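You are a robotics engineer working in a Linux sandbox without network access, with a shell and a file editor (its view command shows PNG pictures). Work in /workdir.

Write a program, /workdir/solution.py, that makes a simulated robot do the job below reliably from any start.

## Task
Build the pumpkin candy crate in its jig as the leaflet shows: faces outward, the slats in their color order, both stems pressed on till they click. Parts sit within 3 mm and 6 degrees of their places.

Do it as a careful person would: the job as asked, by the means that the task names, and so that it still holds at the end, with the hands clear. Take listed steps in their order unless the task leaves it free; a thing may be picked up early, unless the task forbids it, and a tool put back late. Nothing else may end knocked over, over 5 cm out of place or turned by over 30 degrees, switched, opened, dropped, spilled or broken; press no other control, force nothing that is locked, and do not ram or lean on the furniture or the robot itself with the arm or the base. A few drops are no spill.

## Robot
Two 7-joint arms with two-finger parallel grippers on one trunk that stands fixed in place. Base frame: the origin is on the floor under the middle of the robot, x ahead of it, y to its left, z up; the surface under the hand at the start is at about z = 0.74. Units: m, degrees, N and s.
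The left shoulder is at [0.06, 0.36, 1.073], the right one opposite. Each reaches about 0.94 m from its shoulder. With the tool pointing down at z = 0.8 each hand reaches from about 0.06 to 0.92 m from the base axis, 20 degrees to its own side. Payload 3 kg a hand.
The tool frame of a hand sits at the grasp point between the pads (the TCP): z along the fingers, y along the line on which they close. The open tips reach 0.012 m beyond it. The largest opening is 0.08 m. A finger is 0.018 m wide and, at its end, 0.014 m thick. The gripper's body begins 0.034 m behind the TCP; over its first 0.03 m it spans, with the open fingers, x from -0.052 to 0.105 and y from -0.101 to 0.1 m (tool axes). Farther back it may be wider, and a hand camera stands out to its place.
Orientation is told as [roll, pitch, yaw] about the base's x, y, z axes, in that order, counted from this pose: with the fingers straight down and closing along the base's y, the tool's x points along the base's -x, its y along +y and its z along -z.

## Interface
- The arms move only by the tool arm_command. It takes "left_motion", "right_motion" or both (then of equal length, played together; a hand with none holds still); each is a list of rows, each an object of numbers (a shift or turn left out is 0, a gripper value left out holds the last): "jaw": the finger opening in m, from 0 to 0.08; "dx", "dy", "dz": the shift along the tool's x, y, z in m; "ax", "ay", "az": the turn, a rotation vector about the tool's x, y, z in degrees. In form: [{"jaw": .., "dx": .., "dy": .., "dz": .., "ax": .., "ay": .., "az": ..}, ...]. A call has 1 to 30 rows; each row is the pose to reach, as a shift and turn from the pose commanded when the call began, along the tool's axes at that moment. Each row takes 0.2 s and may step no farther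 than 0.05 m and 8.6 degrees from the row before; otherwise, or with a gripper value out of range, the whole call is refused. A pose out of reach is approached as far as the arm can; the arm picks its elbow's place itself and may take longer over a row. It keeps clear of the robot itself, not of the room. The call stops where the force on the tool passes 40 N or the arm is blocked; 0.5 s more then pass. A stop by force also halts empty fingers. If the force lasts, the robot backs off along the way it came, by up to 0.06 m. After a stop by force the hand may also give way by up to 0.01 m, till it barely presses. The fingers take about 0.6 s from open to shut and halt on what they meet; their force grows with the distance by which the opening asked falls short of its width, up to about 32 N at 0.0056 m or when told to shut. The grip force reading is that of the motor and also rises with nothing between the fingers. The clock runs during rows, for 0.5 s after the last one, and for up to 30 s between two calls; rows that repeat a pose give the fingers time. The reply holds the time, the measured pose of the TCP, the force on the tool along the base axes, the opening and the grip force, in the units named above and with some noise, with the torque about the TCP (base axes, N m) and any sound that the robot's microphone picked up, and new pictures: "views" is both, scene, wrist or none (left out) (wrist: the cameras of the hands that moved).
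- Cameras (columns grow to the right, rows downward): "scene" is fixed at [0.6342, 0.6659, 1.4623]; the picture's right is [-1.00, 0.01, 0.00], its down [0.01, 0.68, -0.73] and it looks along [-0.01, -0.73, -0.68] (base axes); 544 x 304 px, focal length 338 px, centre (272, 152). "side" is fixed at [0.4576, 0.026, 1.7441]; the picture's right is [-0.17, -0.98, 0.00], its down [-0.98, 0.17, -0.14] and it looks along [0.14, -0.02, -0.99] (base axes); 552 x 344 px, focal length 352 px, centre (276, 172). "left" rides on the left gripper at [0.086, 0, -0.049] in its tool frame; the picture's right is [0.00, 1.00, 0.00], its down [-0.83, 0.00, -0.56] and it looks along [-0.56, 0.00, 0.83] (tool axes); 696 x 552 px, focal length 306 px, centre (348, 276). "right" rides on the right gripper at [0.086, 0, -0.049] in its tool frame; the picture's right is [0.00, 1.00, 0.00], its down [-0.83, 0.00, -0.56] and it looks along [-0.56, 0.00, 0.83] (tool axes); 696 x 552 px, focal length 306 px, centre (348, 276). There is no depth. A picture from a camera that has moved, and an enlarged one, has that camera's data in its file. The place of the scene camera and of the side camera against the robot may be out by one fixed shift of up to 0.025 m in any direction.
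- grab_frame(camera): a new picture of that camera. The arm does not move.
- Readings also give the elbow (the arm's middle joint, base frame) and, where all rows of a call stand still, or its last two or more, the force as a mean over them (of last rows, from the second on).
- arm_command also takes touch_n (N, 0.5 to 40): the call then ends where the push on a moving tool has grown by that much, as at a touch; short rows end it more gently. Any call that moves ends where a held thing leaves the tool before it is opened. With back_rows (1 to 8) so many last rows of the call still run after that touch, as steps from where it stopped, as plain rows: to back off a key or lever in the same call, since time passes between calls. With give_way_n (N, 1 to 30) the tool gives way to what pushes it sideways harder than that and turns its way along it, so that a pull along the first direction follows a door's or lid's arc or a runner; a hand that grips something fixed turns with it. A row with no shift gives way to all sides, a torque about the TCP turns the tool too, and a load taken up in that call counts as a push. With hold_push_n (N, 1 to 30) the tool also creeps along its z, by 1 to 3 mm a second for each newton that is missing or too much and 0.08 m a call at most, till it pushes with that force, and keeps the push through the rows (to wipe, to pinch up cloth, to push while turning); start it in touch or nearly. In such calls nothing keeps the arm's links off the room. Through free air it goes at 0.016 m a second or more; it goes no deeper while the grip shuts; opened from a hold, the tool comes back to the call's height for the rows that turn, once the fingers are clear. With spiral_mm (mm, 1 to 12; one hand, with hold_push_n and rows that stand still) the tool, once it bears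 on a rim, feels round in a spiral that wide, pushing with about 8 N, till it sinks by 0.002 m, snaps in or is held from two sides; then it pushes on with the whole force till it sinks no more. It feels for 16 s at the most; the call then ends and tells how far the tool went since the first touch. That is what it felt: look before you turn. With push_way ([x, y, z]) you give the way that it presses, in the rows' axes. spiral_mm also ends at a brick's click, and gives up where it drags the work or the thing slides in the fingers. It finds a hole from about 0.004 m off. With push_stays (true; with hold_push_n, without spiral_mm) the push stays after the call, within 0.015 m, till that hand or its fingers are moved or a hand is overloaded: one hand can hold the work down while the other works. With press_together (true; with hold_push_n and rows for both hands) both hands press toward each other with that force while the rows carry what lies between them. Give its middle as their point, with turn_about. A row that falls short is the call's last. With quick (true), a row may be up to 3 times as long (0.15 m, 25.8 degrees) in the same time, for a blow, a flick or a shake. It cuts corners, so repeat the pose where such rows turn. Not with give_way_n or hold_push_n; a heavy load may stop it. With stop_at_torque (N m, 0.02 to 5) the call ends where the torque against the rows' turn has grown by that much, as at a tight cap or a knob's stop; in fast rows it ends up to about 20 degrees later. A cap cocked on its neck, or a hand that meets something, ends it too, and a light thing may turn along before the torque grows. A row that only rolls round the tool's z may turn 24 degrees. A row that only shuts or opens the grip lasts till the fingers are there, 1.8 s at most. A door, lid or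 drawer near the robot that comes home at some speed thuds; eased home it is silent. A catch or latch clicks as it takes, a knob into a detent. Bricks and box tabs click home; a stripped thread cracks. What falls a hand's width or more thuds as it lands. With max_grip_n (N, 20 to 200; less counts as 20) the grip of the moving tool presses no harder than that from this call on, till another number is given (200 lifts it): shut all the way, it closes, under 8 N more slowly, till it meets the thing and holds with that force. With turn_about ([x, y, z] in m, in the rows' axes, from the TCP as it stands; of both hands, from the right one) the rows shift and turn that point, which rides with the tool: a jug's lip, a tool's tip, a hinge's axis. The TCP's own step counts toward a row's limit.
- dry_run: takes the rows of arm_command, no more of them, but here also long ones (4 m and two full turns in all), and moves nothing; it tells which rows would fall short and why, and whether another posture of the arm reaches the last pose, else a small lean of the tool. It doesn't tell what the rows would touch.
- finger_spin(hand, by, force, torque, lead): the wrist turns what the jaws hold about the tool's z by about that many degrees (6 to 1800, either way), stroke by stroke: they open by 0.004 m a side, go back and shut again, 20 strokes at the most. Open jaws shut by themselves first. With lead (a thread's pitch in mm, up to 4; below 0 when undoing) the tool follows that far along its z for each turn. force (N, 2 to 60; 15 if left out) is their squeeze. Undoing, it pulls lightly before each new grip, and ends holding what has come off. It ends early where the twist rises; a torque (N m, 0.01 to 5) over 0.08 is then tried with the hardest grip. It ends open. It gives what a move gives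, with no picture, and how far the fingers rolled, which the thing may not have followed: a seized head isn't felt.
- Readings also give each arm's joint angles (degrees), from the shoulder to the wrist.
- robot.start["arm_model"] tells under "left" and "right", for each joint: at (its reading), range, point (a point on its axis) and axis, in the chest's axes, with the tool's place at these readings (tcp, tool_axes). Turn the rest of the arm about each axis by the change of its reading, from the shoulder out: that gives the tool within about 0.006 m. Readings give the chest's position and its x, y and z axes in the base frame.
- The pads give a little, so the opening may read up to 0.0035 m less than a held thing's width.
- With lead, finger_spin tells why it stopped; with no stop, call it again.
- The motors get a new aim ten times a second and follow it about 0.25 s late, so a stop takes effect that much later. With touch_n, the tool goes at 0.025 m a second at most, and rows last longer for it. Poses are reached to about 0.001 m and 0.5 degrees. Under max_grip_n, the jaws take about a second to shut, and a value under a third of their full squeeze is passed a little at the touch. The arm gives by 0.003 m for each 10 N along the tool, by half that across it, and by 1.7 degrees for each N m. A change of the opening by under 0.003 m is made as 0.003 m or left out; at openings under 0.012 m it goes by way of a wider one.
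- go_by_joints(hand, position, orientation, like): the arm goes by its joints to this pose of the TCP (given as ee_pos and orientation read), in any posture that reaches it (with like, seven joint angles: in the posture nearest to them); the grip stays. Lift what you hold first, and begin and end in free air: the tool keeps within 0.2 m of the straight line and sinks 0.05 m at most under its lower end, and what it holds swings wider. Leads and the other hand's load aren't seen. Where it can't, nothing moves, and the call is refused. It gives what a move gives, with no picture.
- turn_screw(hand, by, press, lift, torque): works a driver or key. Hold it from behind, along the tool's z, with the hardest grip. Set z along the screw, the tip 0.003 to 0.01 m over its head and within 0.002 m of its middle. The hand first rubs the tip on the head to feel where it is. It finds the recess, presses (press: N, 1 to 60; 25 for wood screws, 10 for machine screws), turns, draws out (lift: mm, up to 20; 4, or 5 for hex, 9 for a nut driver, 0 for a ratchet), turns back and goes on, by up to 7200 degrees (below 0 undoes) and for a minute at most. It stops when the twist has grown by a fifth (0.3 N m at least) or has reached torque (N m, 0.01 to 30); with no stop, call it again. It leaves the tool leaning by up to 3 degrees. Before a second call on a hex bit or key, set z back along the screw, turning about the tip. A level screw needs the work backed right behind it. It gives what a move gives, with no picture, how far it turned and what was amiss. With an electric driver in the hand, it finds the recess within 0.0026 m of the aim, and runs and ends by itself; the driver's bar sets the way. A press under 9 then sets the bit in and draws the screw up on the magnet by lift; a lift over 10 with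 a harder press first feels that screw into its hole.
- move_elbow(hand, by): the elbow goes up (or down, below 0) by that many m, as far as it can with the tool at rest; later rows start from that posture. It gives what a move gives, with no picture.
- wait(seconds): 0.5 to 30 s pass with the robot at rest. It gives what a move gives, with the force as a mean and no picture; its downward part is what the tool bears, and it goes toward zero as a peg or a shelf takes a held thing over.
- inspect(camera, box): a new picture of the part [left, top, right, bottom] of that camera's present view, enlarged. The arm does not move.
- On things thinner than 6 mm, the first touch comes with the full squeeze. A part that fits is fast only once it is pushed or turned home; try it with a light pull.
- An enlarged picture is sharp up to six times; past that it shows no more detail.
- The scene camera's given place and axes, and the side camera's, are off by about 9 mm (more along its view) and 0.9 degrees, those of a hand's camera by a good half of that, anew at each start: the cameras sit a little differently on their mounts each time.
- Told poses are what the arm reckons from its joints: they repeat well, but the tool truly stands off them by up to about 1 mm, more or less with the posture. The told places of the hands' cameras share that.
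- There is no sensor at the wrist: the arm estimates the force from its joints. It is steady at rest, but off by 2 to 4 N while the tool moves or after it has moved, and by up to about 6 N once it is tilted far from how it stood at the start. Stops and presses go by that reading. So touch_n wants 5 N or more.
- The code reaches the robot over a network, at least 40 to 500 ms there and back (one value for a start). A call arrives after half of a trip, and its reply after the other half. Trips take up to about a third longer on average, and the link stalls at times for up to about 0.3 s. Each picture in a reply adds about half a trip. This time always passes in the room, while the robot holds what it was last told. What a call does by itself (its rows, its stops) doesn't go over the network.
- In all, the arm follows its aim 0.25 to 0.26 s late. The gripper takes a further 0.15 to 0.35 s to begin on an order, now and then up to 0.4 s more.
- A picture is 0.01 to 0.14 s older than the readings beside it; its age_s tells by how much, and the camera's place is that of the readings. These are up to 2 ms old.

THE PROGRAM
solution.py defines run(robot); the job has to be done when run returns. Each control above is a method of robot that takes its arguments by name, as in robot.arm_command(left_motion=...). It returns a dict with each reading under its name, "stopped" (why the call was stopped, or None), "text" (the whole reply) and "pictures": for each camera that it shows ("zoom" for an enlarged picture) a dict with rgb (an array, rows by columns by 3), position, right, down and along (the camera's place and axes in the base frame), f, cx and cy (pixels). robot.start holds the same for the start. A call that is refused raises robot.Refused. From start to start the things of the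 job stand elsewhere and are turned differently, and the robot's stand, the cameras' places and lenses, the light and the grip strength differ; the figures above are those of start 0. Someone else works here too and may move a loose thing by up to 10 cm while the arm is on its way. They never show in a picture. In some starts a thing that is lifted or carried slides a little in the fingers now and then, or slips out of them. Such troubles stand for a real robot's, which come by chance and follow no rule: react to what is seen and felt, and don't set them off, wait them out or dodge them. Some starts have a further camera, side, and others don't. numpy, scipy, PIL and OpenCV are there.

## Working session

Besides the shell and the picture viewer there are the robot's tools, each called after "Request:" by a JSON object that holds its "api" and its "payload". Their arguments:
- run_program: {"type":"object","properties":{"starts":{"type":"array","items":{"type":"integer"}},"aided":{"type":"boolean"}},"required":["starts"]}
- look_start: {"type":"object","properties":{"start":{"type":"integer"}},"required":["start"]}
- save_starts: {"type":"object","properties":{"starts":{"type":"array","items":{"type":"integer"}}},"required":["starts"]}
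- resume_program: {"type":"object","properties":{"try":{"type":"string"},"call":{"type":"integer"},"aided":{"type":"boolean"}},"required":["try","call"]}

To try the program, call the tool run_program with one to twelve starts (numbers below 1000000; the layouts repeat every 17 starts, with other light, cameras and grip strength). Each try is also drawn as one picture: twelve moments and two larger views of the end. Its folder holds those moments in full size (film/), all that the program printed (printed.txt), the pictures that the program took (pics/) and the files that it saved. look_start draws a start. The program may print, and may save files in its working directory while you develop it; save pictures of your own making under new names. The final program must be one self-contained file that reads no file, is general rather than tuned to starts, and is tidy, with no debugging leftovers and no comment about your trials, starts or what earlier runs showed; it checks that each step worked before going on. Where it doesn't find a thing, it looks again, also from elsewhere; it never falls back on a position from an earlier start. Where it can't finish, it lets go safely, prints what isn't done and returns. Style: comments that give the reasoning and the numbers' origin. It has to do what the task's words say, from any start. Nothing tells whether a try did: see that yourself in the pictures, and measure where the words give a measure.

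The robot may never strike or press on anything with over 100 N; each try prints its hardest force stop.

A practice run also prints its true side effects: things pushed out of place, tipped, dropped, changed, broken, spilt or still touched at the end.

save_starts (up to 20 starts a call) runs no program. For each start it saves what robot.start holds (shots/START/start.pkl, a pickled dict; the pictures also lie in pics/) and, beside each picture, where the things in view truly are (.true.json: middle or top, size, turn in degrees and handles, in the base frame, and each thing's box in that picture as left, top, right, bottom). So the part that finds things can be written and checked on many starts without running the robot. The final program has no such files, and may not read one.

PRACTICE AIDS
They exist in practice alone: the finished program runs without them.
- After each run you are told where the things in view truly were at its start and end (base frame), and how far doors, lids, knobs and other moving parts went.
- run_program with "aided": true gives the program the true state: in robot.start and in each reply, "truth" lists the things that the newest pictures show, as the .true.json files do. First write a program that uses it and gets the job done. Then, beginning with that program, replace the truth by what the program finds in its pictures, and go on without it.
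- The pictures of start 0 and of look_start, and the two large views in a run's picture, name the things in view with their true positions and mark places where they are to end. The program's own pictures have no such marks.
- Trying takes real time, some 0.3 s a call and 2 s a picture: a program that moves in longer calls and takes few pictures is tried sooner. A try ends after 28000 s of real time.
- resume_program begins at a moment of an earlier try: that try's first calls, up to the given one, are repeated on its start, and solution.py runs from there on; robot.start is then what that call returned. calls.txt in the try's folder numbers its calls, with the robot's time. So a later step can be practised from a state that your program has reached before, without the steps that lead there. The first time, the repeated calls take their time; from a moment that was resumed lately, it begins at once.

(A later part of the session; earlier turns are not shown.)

```bash
cd /workdir && ls && wc -l src/*.py && cat dev/build.sh
```

```text
dev
old
pics
runs
shots
solution.py
src
start0
  184 src/a_geometry.py
  166 src/b_model.py
  222 src/c_vision.py
  148 src/d_arm.py
  182 src/e_plan.py
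  524 src/f_job.py
 1426 total
#!/bin/bash
# build.sh [final]
cd /workdir
if [ "$1" = final ]; then cat src/*.py > solution.py; else cat src/*.py dev/dbg.py > solution.py; fi
python3 -c "import solution" && wc -l solution.py
```

```bash
cd /workdir && cat src/a_geometry.py src/b_model.py
```

```text
"""Builds the pumpkin candy crate in its jig.

The program keeps a model of the kit and fits its edges to the hand cameras' pictures. Each part
is picked by whichever hand and grip has room, lined up over its seat under both cameras, lowered,
and looked at again before the next one is begun.

Lengths are in mm and angles in degrees. Places are in the kit's frame: its origin is the middle
of the crate floor's top, y runs along the floor toward the slat rails, and z is up.
"""
from contextlib import suppress
from dataclasses import dataclass, replace
from itertools import product

import cv2
import numpy as np
from scipy.ndimage import gaussian_filter1d
from scipy.optimize import linprog
from scipy.spatial import ConvexHull
from scipy.spatial.transform import Rotation

RNG = np.random.default_rng(0)


class Trouble(Exception):
    """A step did not come out as it should."""


# ---------------------------------------------------------------- poses and shapes

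def pose(x=0.0, y=0.0, z=0.0, roll=0.0, pitch=0.0, yaw=0.0):
    T = np.eye(4)
    T[:3, :3] = Rotation.from_euler('xyz', [roll, pitch, yaw], degrees=True).as_matrix()
    T[:3, 3] = x, y, z
    return T


def nudge(v):
    """The pose (or poses) of a shift followed by a rotation vector."""
    v = np.asarray(v, float)
    T = np.tile(np.eye(4), v.shape[:-1] + (1, 1))
    T[..., :3, :3] = Rotation.from_rotvec(v[..., 3:], degrees=True).as_matrix()
    T[..., :3, 3] = v[..., :3]
    return T


def offset(A, B):
    """The shift and rotation vector that lead from pose A to pose B, in A's axes."""
    D = inv(A) @ B
    return np.r_[D[:3, 3], Rotation.from_matrix(D[:3, :3]).as_rotvec(degrees=True)]


def apart(A, B):
    """The distance and the angle between two poses."""
    return np.linalg.norm(offset(A, B).reshape(2, 3), axis=1)


def raised(T, height):
    T = T.copy()
    T[2, 3] += height
    return T


def backed(T, distance):
    """The tool's pose drawn back as steeply upward as it can go with a part between its fingers."""
    way = np.array([0, 0, 1]) - T[2, 1] * T[:3, 1]
    return pose(*distance * way / np.linalg.norm(way)) @ T


def put(T, X):
    return np.asarray(X) @ T[:3, :3].T + T[:3, 3]


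def spread(poses, X):
    """The points as each of the poses puts them."""
    return np.einsum('nij,kj->nki', poses[:, :3, :3], X) + poses[:, None, :3, 3]


inv = np.linalg.inv


class Shape:
    """A solid made of convex pieces, each given by its corners, with a point on every mm of its edges."""

    def __init__(self, *pieces, paint=-np.inf):
        self.paint, self.planes, rows = paint, [], []  # below the height of its paint it is bare
        for corners in pieces:
            hull = ConvexHull(corners)
            self.planes.append(np.unique(hull.equations.round(5), axis=0))
            for i, k in product(range(len(hull.simplices)), range(3)):
                j = hull.neighbors[i, k]
                sides = hull.equations[[i, j], :3]
                if i < j and sides[0] @ sides[1] < 0.9999:
                    a, b = corners[np.delete(hull.simplices[i], k)]
                    n = int(np.ceil(np.linalg.norm(b - a)))
                    rows += [np.r_[a + (s + 0.5) / n * (b - a), (b - a) / n, sides.ravel()] for s in range(n)]
        rows = np.array(rows)
        X, _, n1, n2 = np.split(rows, 4, axis=1)
        # Where two pieces meet flush, the solid goes on past one face only: that is no edge.
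        inside = [self.distance(X + 0.3 * way) < 0 for way in (n1 - n2, n2 - n1, n1 + n2)]
        seam = (inside[0] ^ inside[1]) & ~inside[2]
        # Facets of a round surface meet at under 30 degrees; they show only as its outline.
        sharp = (n1 * n2).sum(1) < 0.85
        self.sharp = sharp[~(seam & sharp)]
        self.points, self.steps, self.n1, self.n2 = np.split(rows[~(seam & sharp)], 4, axis=1)
        self.corners = np.vstack(pieces)
        self.low, self.high = self.corners.min(0), self.corners.max(0)

    def extremes(self, n):
        """So many of its painted points, each as far as can be from those before."""
        X = self.points[self.points[:, 2] >= self.paint]
        chosen, gaps = [], np.full(len(X), np.inf)
        for _ in range(n):
            chosen.append(X[gaps.argmax()])
            gaps = np.minimum(gaps, np.linalg.norm(X - chosen[-1], axis=1))
        return np.array(chosen)

    def distance(self, X):
        """At least how far the points are outside the solid; below 0 inside."""
        return np.min([(X @ P[:, :3].T + P[:, 3]).max(1) for P in self.planes], axis=0)

    def meets(self, eye, X, swell):
        """At what fraction of the way from the eye to each point the solid, swollen by so much, is first met."""
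        first = np.full(len(X), np.inf)
        for P in self.planes:
            a = eye @ P[:, :3].T + P[:, 3] - swell
            rate = (X - eye) @ P[:, :3].T + 1e-9
            enters = np.where(rate < 0, -a / rate, 0).max(1).clip(0)
            leaves = np.where(rate > 0, -a / rate, np.inf).min(1)
            first = np.where(enters < leaves, np.minimum(first, enters), first)
        return first


def box(*sizes):
    """Corners of a box; each size is a (from, to) pair, or a length about the origin."""
    return np.array(list(product(*[(-v / 2, v / 2) if np.isscalar(v) else v for v in sizes])), float)


def slab(outline, y0, y1):
    return np.array([(x, y, z) for x, z in outline for y in (y0, y1)], float)


def lathe(*rings):
    a = np.radians(np.arange(0, 360, 15))
    return np.vstack([np.c_[r * np.cos(a), r * np.sin(a), np.full(len(a), z)] for r, z in rings])


def mirrored(outline):
    return outline + [(-x, z) for x, z in outline]


class Body:
    """A frame, with or without a shape, that may ride on another one."""

    def __init__(self, T, shape=None, parent=None):
        self.T, self.shape, self.parent, self.tint = T, shape, parent, None

    @property
    def world(self):
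        return self.T if self.parent is None else self.parent.world @ self.T

    def ride_on(self, parent):
        self.T, self.parent = self.world if parent is None else inv(parent.world) @ self.world, parent

    def meets(self, eye, X, swell=0.0):
        back = inv(self.world)
        return self.shape.meets(put(back, eye), put(back, X), swell)


def clearance(these, those, enough=30.0):
    """The narrowest gap between two sets of bodies. Convex solids first meet at an edge of one of them."""
    gap = enough
    for a, b in product(these, those):
        D = inv(b.world) @ a.world
        for T, probe, solid in ((D, a.shape, b.shape), (inv(D), b.shape, a.shape)):
            C = put(T, probe.corners)
            if np.maximum(C.min(0) - solid.high, solid.low - C.max(0)).max() > gap:
                break
            X = put(T, probe.points[::3])
            X = X[np.maximum(X - solid.high, solid.low - X).max(1) < gap]
            if len(X):
                gap = min(gap, solid.distance(X).min())
    return gap


# ---------------------------------------------------------------- the kit and the hands
# Sizes are measured from calibrated close-up pictures, to about 0.3 mm where parts mate.

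DOWN = pose(pitch=180)  # the tool with its fingers straight down, closing along y
BOARD_Z, TABLE_Z = -20, -29
AHEAD = np.array([750, 0, 769])  # in the robot's frame: amid its work space, as high as the floor's top

# The floor has a mortise for each end and a slot for each divider: (y, half width, half length).
HOLES = [(-82, 10.5, 30.5), (-24, 3.4, 25.4), (24, 3.4, 25.4), (82, 10.5, 30.5)]
BRIDGES = np.reshape([-105] + [y + s * w for y, w, _ in HOLES for s in (-1, 1)] + [105], (-1, 2))
FLOOR = Shape(*[box(124, span, (-20, 0)) for span in BRIDGES],
              *[box(sorted((s * l, s * 62)), (y - w, y + w), (-20, 0)) for y, w, l in HOLES for s in (-1, 1)])
BOARD = Shape(box((-210, 110), 660, (TABLE_Z, BOARD_Z)))
RACK = Shape(box((-209, 83), (-304.5, -160.5), (BOARD_Z, -2)))
CLEATS = Shape(box(153, 164, (BOARD_Z, -8)), box(86, 239, (BOARD_Z, -8)))
RAILS = Shape(*[box((-196, 56), (y - 9, y + 9), (BOARD_Z, -7)) for y in (179, 291)])
RESTS = Shape(*[box((-172, -140), (y - 7, y + 7), (BOARD_Z, -3)) for y in (-50, 50)],
              *[box((-167, -143), (y - 12, y + 12), (BOARD_Z, -7)) for y in (-122, 122)])
CRATE = Shape(box(150, 184, (0, 112)))  # the room that the finished crate takes up
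TABLE = Shape(box((-330, 400), 1400, (TABLE_Z - 30, TABLE_Z)))

# An end stands on its shoulder with its face toward +y. Its back has two grooves for the slats
# and a notch for the dowel, all 9 deep; its top has the stem's hole.
PUMPKIN = [(58, 0), (69, 26), (73.4, 39.5), (74.8, 54), (72.8, 70), (67.5, 82.5), (59.7, 93.8), (51.4, 101),
           (44.6, 106), (34, 110), (20, 112), (6.4, 112)]
END = Shape(slab(mirrored(PUMPKIN), -1, 10), box(60, 20, (-15, 0)), box(12.8, (-10, -1), (0, 98.5)),
            *[slab([(s * x, z) for x, z in piece], -10, -1) for s in (-1, 1)
              for piece in (PUMPKIN[:8] + [(51.4, 0)], PUMPKIN[8:] + [(6.4, 0), (44.6, 0)])])
STEM_HOLE = pose(0, 4.5, 112)
SLAT = Shape(np.vstack([box(160, 6, 24), box(158, 4, 26)]))
DIVIDER = Shape(slab(mirrored([(42.5, 0), (42.5, 63), (35.5, 70)]), -3, 3), box(50, 6, (-15, 0)))
DOWEL = Shape(lathe((5, -80), (6, -79), (6, 79), (5, 80))[:, [2, 1, 0]])
STEM = Shape(lathe((2.2, -10), (3, -9), (3, 0)), lathe((13, 0), (13, 3), (8.5, 6)),
             lathe((8.5, 6), (7.5, 26), (6, 28)), paint=-0.1)
LYING = pose(z=13.3, pitch=103, yaw=180)  # a stem at rest on the rims of its flange and top

# The paints and woods, as the logarithms of red over green and of blue over green.
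TINTS = {'end': (0.64, -0.62), 'divider': (0.17, -0.24), 'dowel': (0.25, -0.41), 'stem': (-0.18, -0.5),
         'black slat': (0.14, -0.15), 'green slat': (-0.15, -0.52), 'purple slat': (0.31, 0.26)}

# The hand in its tool frame: the palm, one finger, and what rides on the palm and behind it.
PALM = Shape(box(38, 202, (-105, -35)))
FINGER = Shape(np.vstack([box(18, (0, 14), (11, 12)), box(21, (0, 25), (-35, -20))]))
WRIST = Shape(box((-52, -19), 32, (-80, -45)),
              slab([(71, -63), (97, -50), (109, -69), (85, -82)], -15, 15),
              slab([(19, -93), (19, -101), (80, -69), (80, -77)], -6, 6),
              lathe((31, -92), (31, -108)), lathe((44, -108), (60, -125), (60, -260)))
MOUNT = pose(86, 0, -49, roll=-34.2, yaw=90)  # the hand camera, before it is calibrated


@dataclass(eq=False)
class Grip:
    """A way to hold a part: the tool's pose on it, the width between the pads, and how unwelcome it is."""
    T: np.ndarray
    width: float
    cost: float = 0.0
    true: bool = True  # whether the part keeps its pose as the pads close on it
    gap: float = 7  # on each side of the part, as the fingers go past it

    @property
    def opening(self):
        return self.width + 2 * self.gap


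def grips(width, spots, tilts, frame=np.eye(4), true=True):
    """Grips that close along the frame's y at the (x, z, cost) spots, with the camera on either side."""
    return [Grip(frame @ pose(x, 0, z, pitch=tilt) @ pose(yaw=yaw) @ DOWN, width, cost + 0.1 * abs(tilt), true)
            for (x, z, cost), tilt, yaw in product(spots, tilts, (0, 180))]


def stem_grips(yaw):
    """Grips on a lying stem that close at an angle to its girth. It is stubby enough for the pads to span it."""
    frame = inv(LYING) @ pose(-10, yaw=yaw)
    y = put(inv(frame), STEM.corners)[:, 1]
    frame, cost = frame @ pose(y=(y.min() + y.max()) / 2), abs(yaw) / 15
    by_the_tips = [grips(np.ptp(y), [(x, 16.5, cost + 4)], [7.5 * x], frame, False) for x in (-6, 6)]  # for a far reach
    return sum(by_the_tips, grips(np.ptp(y), [(0, z, cost) for z in (13.5, 16.5)], range(-45, 46, 15), frame, yaw == 0))


def rim_grips(shape, width):
    """Grips on a fallen plate's two faces, at whichever part of its rim stands out."""
    frames = [pose(z=(shape.low + shape.high)[2] / 2, pitch=angle) for angle in range(45, 316, 45)]
    return [grip for frame in frames for X in [put(inv(frame), shape.corners)] for x, _, z in [X[X[:, 2] > X[:, 2].max() - 1].mean(0)]
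            for grip in grips(width, [(x, z - 12, 10), (x, z, 14)], (0, -20, 20), frame)]


def tenon_grips(width, heights):
    """Grips for a plate that lies flat. Only its tenon is narrow enough for the jaws."""
    return [grip for roll, z in product((90, -90), heights)
            for grip in grips(width, [(0, z, 10 + z / 2)], TILTS[:5], pose(z=-11.5, roll=roll) @ pose(yaw=90))]


@dataclass
class Kind:
    name: str
    shape: Shape
    grips: list
    turns: list  # the turns after which the part is the same as before
    axis: int = None  # of a round part


HALF_TURN = [pose(), pose(yaw=180)]
TILTS = (0, -10, 10, -20, 20, -30, 30)
KINDS = {kind.name: kind for kind in (
    Kind('end', END, grips(20, [(0, 89, 0), (0, 93, 2), (0, 99, 5)], TILTS + (-40, 40))
         + rim_grips(END, 20) + tenon_grips(60, (3, 6)), [pose()]),
    # The hand follows a slat down between the ends only if its camera hangs out over one of them.
    # One that lies flat is taken by its edges, off its middle, which leaves room for the other hand.
    Kind('slat', SLAT, grips(6, [(x, z, x / 20 + z - 9) for x in (0, 20, 32, 41, 47) for z in (9, 12)], range(-20, 21, 5))
         + grips(6, [(68, 9, 8), (68, 15, 12)], range(-45, 46, 15))
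         + grips(26, [(x, z, 8 + abs(x - 50) / 10 + z / 2) for x in (0, 25, 50, 72) for z in (5, 10, 13)], range(-45, 46, 15), pose(roll=90)),
         HALF_TURN + [pose(roll=180), pose(pitch=180)]),
    # The palm cannot sink below the ends' tops, so a divider is held by its rim.
    Kind('divider', DIVIDER, grips(6, [(x, 73, x / 20) for x in (0, 12, 22)], TILTS[:5])
         + rim_grips(DIVIDER, 6) + tenon_grips(50, (5, 10, 13)), HALF_TURN),
    Kind('dowel', DOWEL, grips(12, [(x, z, x / 10 + z - 1) for x in (0, 25, 50, 68) for z in (1, 7.5)], TILTS), HALF_TURN, 0),
    # A hand that leans on a lying stem can stand it up; any other grip only serves to lay it elsewhere.
    Kind('stem', STEM, grips(23, [(0, 21, 0)], TILTS[:3]) + grips(25, [(-6, 17, 0)], (-58, -66))
         + [grip for yaw in range(-75, 91, 15) for grip in stem_grips(yaw)],
         [pose(yaw=a) for a in range(0, 360, 30)], 2))}


RACK_PLAY = (1, 1, 0.3, 0.5, 0.5, 1)
LOOSE_PLAY = (1.5, 1.5, 1.5, 3, 3, 3)
REST_PLAY = (1.5, 1.5, 0.2, 0.3, 0.3, 3)


class Part(Body):
    def __init__(self, kind, T):
        super().__init__(T, KINDS[kind].shape)
        self.kind, self.lost = KINDS[kind], T is None
        self.middle = self.shape.extremes(60).mean(0)
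        self.failed = []  # the tool's poses at which the fingers did not get hold of it
        self.play = LOOSE_PLAY if self.lost else RACK_PLAY
        self.call(kind)

    def call(self, name):
        self.name, self.tint = name, TINTS.get(name)

    def level(self):
        """Rolls the model of a round part about its axis, till its y lies level as its grips expect."""
        k, R = self.kind.axis, self.T[:3, :3]
        if k is not None and abs(R[2, k]) < 0.99:
            y = np.cross((0, 0, 1), R[:, k])
            self.T[:3, :3] = Rotation.align_vectors([R[:, k], y], np.eye(3)[[k, 1]])[0].as_matrix()

    def rest(self, bodies):
        """Lets the model sink, and tip by up to 8 degrees, till its middle is as low as the bodies under it allow."""
        X, middle = put(self.T, self.shape.points[::2]), put(self.T, self.middle)
        over = X + (0, 0, 5)
        room = np.min([body.meets(over, over - (0, 0, 1)) for body in bodies], axis=0).clip(0, 200) - 5
        lift = np.c_[np.ones(len(X)), np.radians(np.cross(X - middle, (0, 0, 1))[:, :2])]
        free = room > -4.9  # the others lie against a wall
        z, *tip = linprog((1, 0, 0), -lift[free], room[free], bounds=[(-8, 20), (-8, 8), (-8, 8)]).x
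        self.T = nudge([*middle + (0, 0, z), *tip, 0]) @ pose(*-middle) @ self.T

    def miss(self, goal):
        """How far the corners that go in first, the lowest ones, are from where they would be at the goal."""
        there = put(goal, self.shape.corners)
        return (put(self.world, self.shape.corners) - there)[there[:, 2] < there[:, 2].min() + 1.5]

    def sits(self, goal):
        """Whether it is at the goal, with something in hand on the task's 3 mm and 6 degrees."""
        return np.abs(self.miss(goal)).max() < 2.5 and apart(self.world, goal)[1] < 5
```

```bash
cd /workdir && cat src/c_vision.py src/d_arm.py
```

```text
# ---------------------------------------------------------------- pictures

class View:
    """A picture, the tool and the mount that carried its camera, and the hands that stood in its way."""

    def __init__(self, picture, tool, mount, hands):
        self.tool, self.mount, self.hands, self.rgb = tool, mount, hands, picture['rgb']
        self.f, self.centre = picture['f'], np.array([picture['cx'], picture['cy']]) - 0.5
        self.size = np.array(self.rgb.shape[1::-1])
        # In logarithms an edge is as strong in shade as in light; the 25 keeps dark grain down.
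        self.image = np.log(self.rgb.astype(np.float32) + 25)

    @property
    def eye(self):
        return put(self.tool.world, self.mount.T[:3, 3])

    def pixels(self, X, frame=np.eye(4)):
        c = put(inv(self.tool.world @ self.mount.T) @ frame, X)
        return c[..., :2] / np.maximum(c[..., 2:], 1) * self.f + self.centre

    def within(self, uv):
        return ((uv > 4) & (uv < self.size - 5)).all(-1)

    def sees(self, X, scene, owner=None):
        """Which of the points lie in the picture with nothing before them."""
        seen = self.within(self.pixels(X))
        # An edge that rests on another body still shows: it is tested from 3 mm nearer the eye.
        nearer = X + 3 * (self.eye - X) / np.linalg.norm(self.eye - X, axis=1, keepdims=True)
        for body in scene + self.hands:
            tested, swell = (X, -0.2) if body is owner else (nearer, 0.3)
            seen[seen] = body.meets(self.eye, tested[seen], swell) >= 1
        return seen

    def outline(self, body, scene):
        """Points every 5 pixels on the body's visible edges, their pixels, outward normals and weights."""
        shape, W = body.shape, body.world
        to_eye = put(inv(W), self.eye) - shape.points
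        front1, front2 = (shape.n1 * to_eye).sum(1) > 0, (shape.n2 * to_eye).sum(1) > 0
        i = np.flatnonzero((front1 ^ front2) | (front1 & shape.sharp))
        uv = self.pixels(shape.points[i], W)
        along = self.pixels(shape.points[i] + shape.steps[i], W) - uv
        length = np.linalg.norm(along, axis=1) + 1e-9
        k = np.flatnonzero(np.diff(np.cumsum(length * self.within(uv)) // 5, prepend=0))
        k = k[self.sees(put(W, shape.points[i[k]]), scene, body)]
        i, uv, normal = i[k], uv[k], (along / length[:, None])[k] @ [[0, 1], [-1, 0]]
        outward = self.pixels(shape.points[i] + shape.n1[i] + shape.n2[i], W) - uv
        normal[(normal * outward).sum(1) < 0] *= -1
        # A crease between two faces of one colour shows less surely than the outline does.
        return shape.points[i], uv, normal, np.where((front1 ^ front2)[i], 1.0, 0.5)


def sample(image, uv):
    """The image's values at any array of pixel places."""
    flat = np.float32(uv).reshape(-1, 1, 2)
    values = [cv2.remap(image, flat[i:i + 30000], None, cv2.INTER_LINEAR, borderMode=cv2.BORDER_REPLICATE)
              for i in range(0, len(flat), 30000)]
    return np.concatenate(values).reshape(uv.shape[:-1] + image.shape[2:])


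def likeness(colour, tint):
    """How well colours (as logarithms) match a tint, from 0 to 1. Shade and gloss make a tint paler."""
    chroma = colour[..., ::2] - colour[..., 1:2]
    depth = (chroma @ tint / np.dot(tint, tint)).clip(0.6, 1.4)
    return np.exp(-0.5 * ((chroma - depth[..., None] * tint) ** 2).sum(-1) / 0.1 ** 2)


class Edges:
    """The edges that the model predicts in some views, each with the contrast found across it.

    The contrast is sampled so many mm to either side, in at most 12 units of at least a pixel.
    """

    def __init__(self, pairs, scene, span):
        self.groups, rows, weights, owned = [], [], [], []
        self.places = np.arange(-12, 12.1, 0.5)
        for view, body in pairs:
            X, uv, normal, weight = view.outline(body, scene)
            if len(X) > 3:
                unit = max(1.0, span / 12 * view.f / np.median(np.linalg.norm(put(body.world, X) - view.eye, axis=1)))
                image = view.image if unit < 1.5 else cv2.GaussianBlur(view.image, (0, 0), unit / 2)
                line = uv[:, None] + unit * self.places[:, None] * normal[:, None]
                along = unit * (normal @ [[0, 1], [-1, 0]])[:, None]
                colour = np.mean([sample(image, line + k * along) for k in range(-2, 3)], axis=0)
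                rows.append(2 * np.linalg.norm(gaussian_filter1d(colour, 1.6, axis=1, order=1), axis=2))
                # An edge counts fully only where the body's own colour lies just inside it.
                inside = colour[:, (np.arange(len(self.places)) - 4).clip(0)]
                owned.append(np.ones_like(rows[-1]) if body.tint is None else 0.15 + 0.85 * likeness(inside, body.tint))
                owned[-1][X[:, 2] < body.shape.paint] = 1
                weights.append(weight)
                self.groups.append((view, body, X, uv, normal / unit))
        if not rows:
            raise Trouble('nothing of it is in view')
        self.contrast, self.weight = np.vstack(rows), np.concatenate(weights)
        self.merit = np.vstack(owned) * self.contrast / (self.contrast + 0.08)  # wood grain stays under 0.08
        self.peak = np.pad((np.diff(self.contrast)[:, :-1] > 0) & (np.diff(self.contrast)[:, 1:] <= 0), ((0, 0), (1, 1)))

    def moved(self):
        """How far each edge has moved across itself since it was sampled."""
        return np.concatenate([((view.pixels(X, body.world) - uv) * n).sum(1) for view, body, X, uv, n in self.groups])

    def nearest(self, guess, tolerance):
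        """The place of the likeliest edge near each guess, and how far to trust it."""
        closeness = np.exp(-0.5 * ((self.places - guess[:, None]) / (1.5 * tolerance)) ** 2)
        row, k = np.arange(len(guess)), (self.peak * self.merit * closeness).argmax(1).clip(1, len(self.places) - 2)
        a, b, c = (self.contrast[row, k + d] for d in (-1, 0, 1))
        found = self.places[k] + 0.25 * np.clip((a - c) / np.minimum(a - 2 * b + c, -1e-9), -1, 1)
        return found, self.merit[row, k] * self.peak[row, k] / (1 + ((found - guess) / tolerance) ** 2) ** 2

    def search(self, slopes, start):
        """The step from the start, in standard deviations, that lays most edges on contrast (cross-entropy search)."""
        rows = RNG.permutation(len(slopes))[:600]
        weight = self.weight[rows] / self.weight[rows].sum()
        step, cloud = -start, np.eye(len(start))
        for blur in (4, 3, 3, 2, 2, 1.5, 1, 1):
            gain = gaussian_filter1d(self.merit[rows], blur, axis=1)
            gain -= gain.mean(1, keepdims=True)
            gain[:, [0, -1]] = 0
            trials = RNG.multivariate_normal(step, cloud, 1500, method='cholesky')
            at = np.rint(2 * (trials @ slopes[rows].T + 12)).astype(int).clip(0, len(self.places) - 1)
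            score = gain[np.arange(len(rows)), at] @ weight - 0.001 * ((start + trials) ** 2).sum(1)
            best = trials[np.argsort(-score)[:60]]
            step, cloud = best.mean(0), 0.3 * cloud + 0.7 * np.atleast_2d(np.cov(best.T))
        return step


def fit(pairs, free, scene, spans):
    """Moves the free frames till the edges of the bodies lie on those in the views paired with them.

    free gives each frame's six standard deviations, in its own axes. There is one pass for each
    span (mm to either side of an edge); a span of 0 only polishes.
    """
    starts = {frame: frame.T for frame in free}
    sigma = np.concatenate(list(free.values()))
    axes = np.diag(sigma)[sigma > 0]

    def place(q):
        for frame, D in zip(free, nudge((q @ axes).reshape(-1, 6))):
            frame.T = starts[frame] @ D

    q = np.zeros(len(axes))
    for span in spans:
        edges = Edges(pairs, scene, span)
        slopes = []
        for probe in 1e-3 * np.eye(len(q)):
            place(q + probe)
            slopes.append(edges.moved() / 1e-3)
        slopes = np.transpose(slopes)
        step = edges.search(slopes, q) if span else np.zeros(len(q))
        for tolerance in (2, 1.5, 1.2, 1, 0.8):
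            found, trust = edges.nearest(slopes @ step, tolerance)
            weighted = slopes.T * (trust * edges.weight)
            step = np.linalg.solve(weighted @ slopes + np.eye(len(q)), weighted @ found - q)
        q = q + step
        place(q)


def support(views, body, scene):
    """How well the pictures bear out the body's edges, from 0 to 1."""
    edges = Edges([(view, body) for view in views], scene, 0)
    return np.average(edges.nearest(np.zeros(len(edges.weight)), 2)[1], weights=edges.weight)


def hunt(score, poses, scatter, rounds):
    """Breeds the best-scoring poses, with ever less scatter, and gives the best of all."""
    for k in range(rounds):
        best = poses[np.argsort(-score(poses))[:200]]
        poses = np.vstack([best, best.repeat(9, 0) @ nudge(RNG.normal(size=(1800, 6)) * scatter * 0.75 ** k)])
    return poses[score(poses).argmax()]


class Traces:
    """Where a view shows a part's tint that the known scene doesn't explain, on every third pixel."""

    def __init__(self, view, part, scene):
        self.view = view
        uv = np.stack(np.meshgrid(*[np.arange(1, n, 3) for n in view.size]), axis=-1)
        rays = np.dstack([(uv - view.centre) / view.f, np.ones(uv.shape[:2])]) @ (view.tool.world @ view.mount.T)[:3, :3].T
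        self.rays = rays / np.linalg.norm(rays, axis=2, keepdims=True)
        bodies = scene + view.hands
        depths = np.array([body.meets(view.eye, view.eye + self.rays.reshape(-1, 3), 1) for body in bodies])
        self.depth = np.float32(depths.min(0).clip(0, 2000).reshape(uv.shape[:2]))
        alike = [body.tint is not None and np.hypot(*np.subtract(body.tint, part.tint)) < 0.2 for body in bodies]
        twins = np.array(alike)[depths.argmin(0)].reshape(uv.shape[:2])
        like = np.float32(likeness(cv2.blur(view.image, (3, 3))[1::3, 1::3], part.tint))
        if part.tint == TINTS['black slat']:  # wood in grey shade has its tint, but is not half as dark as lit wood
            green = cv2.blur(view.image[..., 1], (3, 3))[1::3, 1::3]
            like *= ((np.percentile(green, 90) - green - 0.5) / 0.3).clip(0, 1)
        # A wide patch of much the same tint, such as the mat, counts for less than a spot of 20 mm.
        around = cv2.GaussianBlur(like, (0, 0), 20 * view.f / np.median(self.depth) / 3)
        self.merit = np.where(cv2.dilate(np.uint8(twins), np.ones((3, 3))), np.float32(-0.1), like - 0.6 * around - 0.25)

    def leads(self, n):
        """So many points on the rays of the likeliest pixels, up to 60 mm before what is known to lie behind."""
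        odds = self.merit.clip(0).ravel().astype(float) ** 2 + 1e-9
        k = RNG.choice(len(odds), n, p=odds / odds.sum())
        return self.view.eye + self.rays.reshape(-1, 3)[k] * (self.depth.ravel()[k] - RNG.uniform(0, 60, n))[:, None]

    def score(self, X):
        """The merit within each set of points; those that are hidden or out of the picture count against it a little.

        It grows with the set's area, or a thin part could stand edge-on anywhere within its trace.
        """
        uv, distance = self.view.pixels(X), np.linalg.norm(X - self.view.eye, axis=-1)
        shown = self.view.within(uv) & (distance < sample(self.depth, (uv - 1) / 3) + 4)
        spots = (uv - uv.mean(1, keepdims=True)) * distance.mean(1)[:, None, None] / self.view.f
        area = np.abs(np.linalg.det(spots.transpose(0, 2, 1) @ spots / X.shape[1])).clip(0, 1e7) ** 0.25
        return np.where(shown, sample(self.merit, (uv - 1) / 3), -0.05).mean(-1) * area


def track_down(part, views, scene, allowed):
    """The pose at which the part would best fill its traces in all the views."""
    traces = [Traces(view, part, scene) for view in views]
    X = 0.97 * (part.shape.extremes(60) - part.middle)

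    def score(poses):
        return sum(trace.score(spread(poses, X)) for trace in traces) - 1e3 * ~allowed(poses)

    poses = nudge(np.c_[np.vstack([trace.leads(2000) for trace in traces]), np.zeros((2000 * len(traces), 3))])
    poses[:, :3, :3] = Rotation.random(len(poses), random_state=RNG).as_matrix()
    return hunt(score, poses, np.array([10, 10, 10, 25, 25, 25]), 9) @ pose(*-part.middle)


# ---------------------------------------------------------------- the arms

def hand(tool, opening):
    """The bodies of a hand on this frame: two fingers, the palm, the wrist."""
    return [Body(pose(yaw=yaw) @ pose(y=opening / 2), FINGER, tool) for yaw in (0, 180)] + [
        Body(np.eye(4), shape, tool) for shape in (PALM, WRIST)]


def aimed(target, heading, slope, distance):
    """The tool's pose whose camera looks at the target from so far, toward the heading and down the slope."""
    camera = pose(*target, yaw=heading) @ pose(pitch=slope - 55.8) @ DOWN @ pose(roll=-34.2, yaw=90)
    return camera @ pose(z=-distance) @ inv(MOUNT)


class Arm:
    """One arm with its hand and camera. Every move is reckoned from where the tool was last seen to be."""

    def __init__(self, robot, side, stand):
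        self.robot, self.side, self.stand = robot, side, stand
        self.sign = 1 if side == 'left' else -1
        start = robot.start
        shoulder = np.array(start['chest position']) + start['arm_model'][side]['point'][0] @ np.array(start['chest axes'])
        self.shoulder = 1000 * shoulder - AHEAD
        self.lens, self.mount = start['pictures'][side], Body(MOUNT)
        self.tool, self.load, self.grip, self.clicks = Body(np.eye(4)), None, None, 0
        self.note(start)

    def note(self, reply):
        """Takes in a reply's readings. The tool rides on the told pose, offset by what the pictures last showed."""
        self.position, self.orientation, self.joints = (reply[f'{self.side}_{key}'] for key in ('ee_pos', 'orientation', 'joint angles'))
        told = pose(*(1000 * np.array(self.position) - AHEAD), *self.orientation) @ DOWN
        self.tool = Body(self.tool.T, parent=Body(told, parent=self.stand))
        self.opening = 1000 * reply[self.side + '_gripper_width']
        self.force = np.array(reply.get(self.side + '_mean force', reply[self.side + '_contact_force']))
        self.clicks += 'snap' in str(reply.get('heard'))
        if self.load:
            self.load.parent = self.tool

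    def hand(self):
        return hand(self.tool, self.opening)

    def slack(self, T):
        """How much farther the arm could stretch with the tool at T.

        By the arm model the last joint crosses 207 behind the TCP, the wrist lies 88 beside
        that, and the arm is 719 long from shoulder to wrist.
        """
        x, y, z = put(inv(T) @ self.stand.T, self.shoulder)
        return 719 - np.hypot(np.hypot(x, y) - 88, z + 207)

    def lean_and_yaw(self, T):
        """Splits the tool's orientation into a lean off the vertical and a yaw on the last joint's range."""
        x, y, z = T[:3, 2]
        lean = np.array([y, -x, 0]) * np.degrees(np.arctan2(np.hypot(x, y), -z)) / (np.hypot(x, y) + 1e-12)
        level = nudge(np.r_[0, 0, 0, -lean]) @ T @ DOWN
        x, y, _ = T[:3, 3] - put(self.stand.T, self.shoulder)
        # The last joint stands mid-range with the hand turned 45 inward of the arm's heading.
        middle = np.degrees(np.arctan2(y, x)) - 45 * self.sign
        turned = (np.degrees(np.arctan2(level[1, 0], level[0, 0])) - middle + 180) % 360 - 180
        return lean, middle + turned, abs(turned)

    def line(self, A, B, step=40, turn=8):
        """The poses on the straight way from A to B, no more than a step and a turn apart."""
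        a, b = (np.r_[T[:3, 3], lean, yaw] for T in (A, B) for lean, yaw, _ in [self.lean_and_yaw(T)])
        angle = np.linalg.norm((b - a)[3:6]) + abs((b - a)[6])
        n = int(np.ceil(max(np.linalg.norm((b - a)[:3]) / step, angle / turn, 1e-3)))
        return [nudge(v[:6]) @ pose(yaw=v[6]) @ DOWN for v in np.linspace(a, b, n + 1)[1:]]

    def rows(self, start, poses, jaw=None):
        rows = [dict(zip(('dx', 'dy', 'dz', 'ax', 'ay', 'az'), (offset(start, T) / [1e3, 1e3, 1e3, 1, 1, 1]).tolist()))
                for T in poses]
        return {self.side + '_motion': rows if jaw is None else [dict(row, jaw=min(jaw, 80) / 1000) for row in rows]}

    def reaches(self, *poses):
        """Asks the robot whether the arm could pass through these poses in turn."""
        way = [T for A, B in zip((self.tool.world,) + poses, poses) for T in self.line(A, B, 400, 60)]
        return not any('fall short' in key for key in self.robot.dry_run(**self.rows(self.tool.world, way[:30])))

    def follow(self, poses, jaw=None, touch=None):
        """Runs through the poses and lets the arm settle. Tells whether a touch of so many N cut that short."""
        poses = [self.tool.world] + poses + poses[-1:] * 3
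        guard = {'touch_n': touch} if touch else {}
        for i in range(0, len(poses) - 1, 22):  # 22 rows keep a call's turn under half a circle
            reply = self.robot.arm_command(**self.rows(poses[i], poses[i + 1:i + 23], jaw), **guard)
            self.note(reply)
            stopped = reply['stopped'] or ''
            if self.load and ('left the tool' in stopped or self.opening < 2):
                self.load.lost = True
                self.unload()
                raise Trouble('it slipped from the fingers')
            if touch and 'as was asked' in stopped:
                return True
            short = any('out of reach' in key for key in reply) and (apart(self.tool.world, poses[-1]) > 4).any()
            if stopped or short:
                raise Trouble(f'the {self.side} arm did not get there: {stopped or "out of reach"}')
        return False

    def move(self, T, step=20, **options):
        return self.follow(self.line(self.tool.world, T, step), **options)

    def set_jaws(self, opening):
        self.follow([self.tool.world] * 2, jaw=opening)

    def straighten(self):
        """The first and third joints creep against each other from move to move. This unwinds them before one stops."""
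        if abs(self.joints[2]) > 15:
            with suppress(self.robot.Refused):
                like = np.multiply(self.joints, (0, 1, 0, 1, 0, 1, 1)).tolist()
                self.note(self.robot.go_by_joints(hand=self.side, position=self.position, orientation=self.orientation, like=like))

    def unload(self):
        if self.load:
            self.load.ride_on(None)
        self.load = None

    def travel(self, goal, obstacles, jaw=None):
        """Goes up, across and down to the goal, no higher than it takes to keep 12 mm from everything."""
        start, ghost = self.tool.world, Body(np.eye(4))
        moving = hand(ghost, max(self.opening, jaw or 0))
        slack = min(3, self.slack(start), self.slack(goal)) - 1
        if self.load:
            moving.append(Body(self.load.T, self.load.shape, ghost))

        def free(T):
            ghost.T = T
            return self.slack(T) > slack and clearance(moving, obstacles, 12) >= 12

        for back, top in product((0, 80, 160), np.arange(min(start[2, 3], goal[2, 3]), 420, 15)):
            corners = [raised(T, max(0, top - T[2, 3])) for T in (start, goal)]
            if back:  # a way round, nearer to the robot
                corners[1:1] = [pose(x=-back) @ T for T in corners]
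            legs = list(zip([start] + corners, corners + [goal]))
            if all(map(free, corners)) and all(free(T) for A, B in legs[1:-1] for T in self.line(A, B, 15)):
                step = 20 if self.load else 40
                self.follow([T for A, B in legs for T in self.line(A, B, step)], jaw)
                return
        raise Trouble(f'there is no free way for the {self.side} hand')

    def picture(self, points, hands):
        """A picture enlarged to the points, up to the six times that stay sharp."""
        whole = View(self.lens, self.tool, self.mount, [])
        uv = whole.pixels(points).clip(0, whole.size)
        size = whole.size * np.clip((np.ptp(uv, axis=0) / whole.size).max(), 1 / 6, 1)
        corner = ((uv.min(0) + uv.max(0) - size) / 2).clip(0, whole.size - size)
        reply = self.robot.inspect(camera=self.side, box=[round(v) for v in np.r_[corner, corner + size]])
        return View(reply['pictures']['zoom'], self.tool, self.mount, hands)
```

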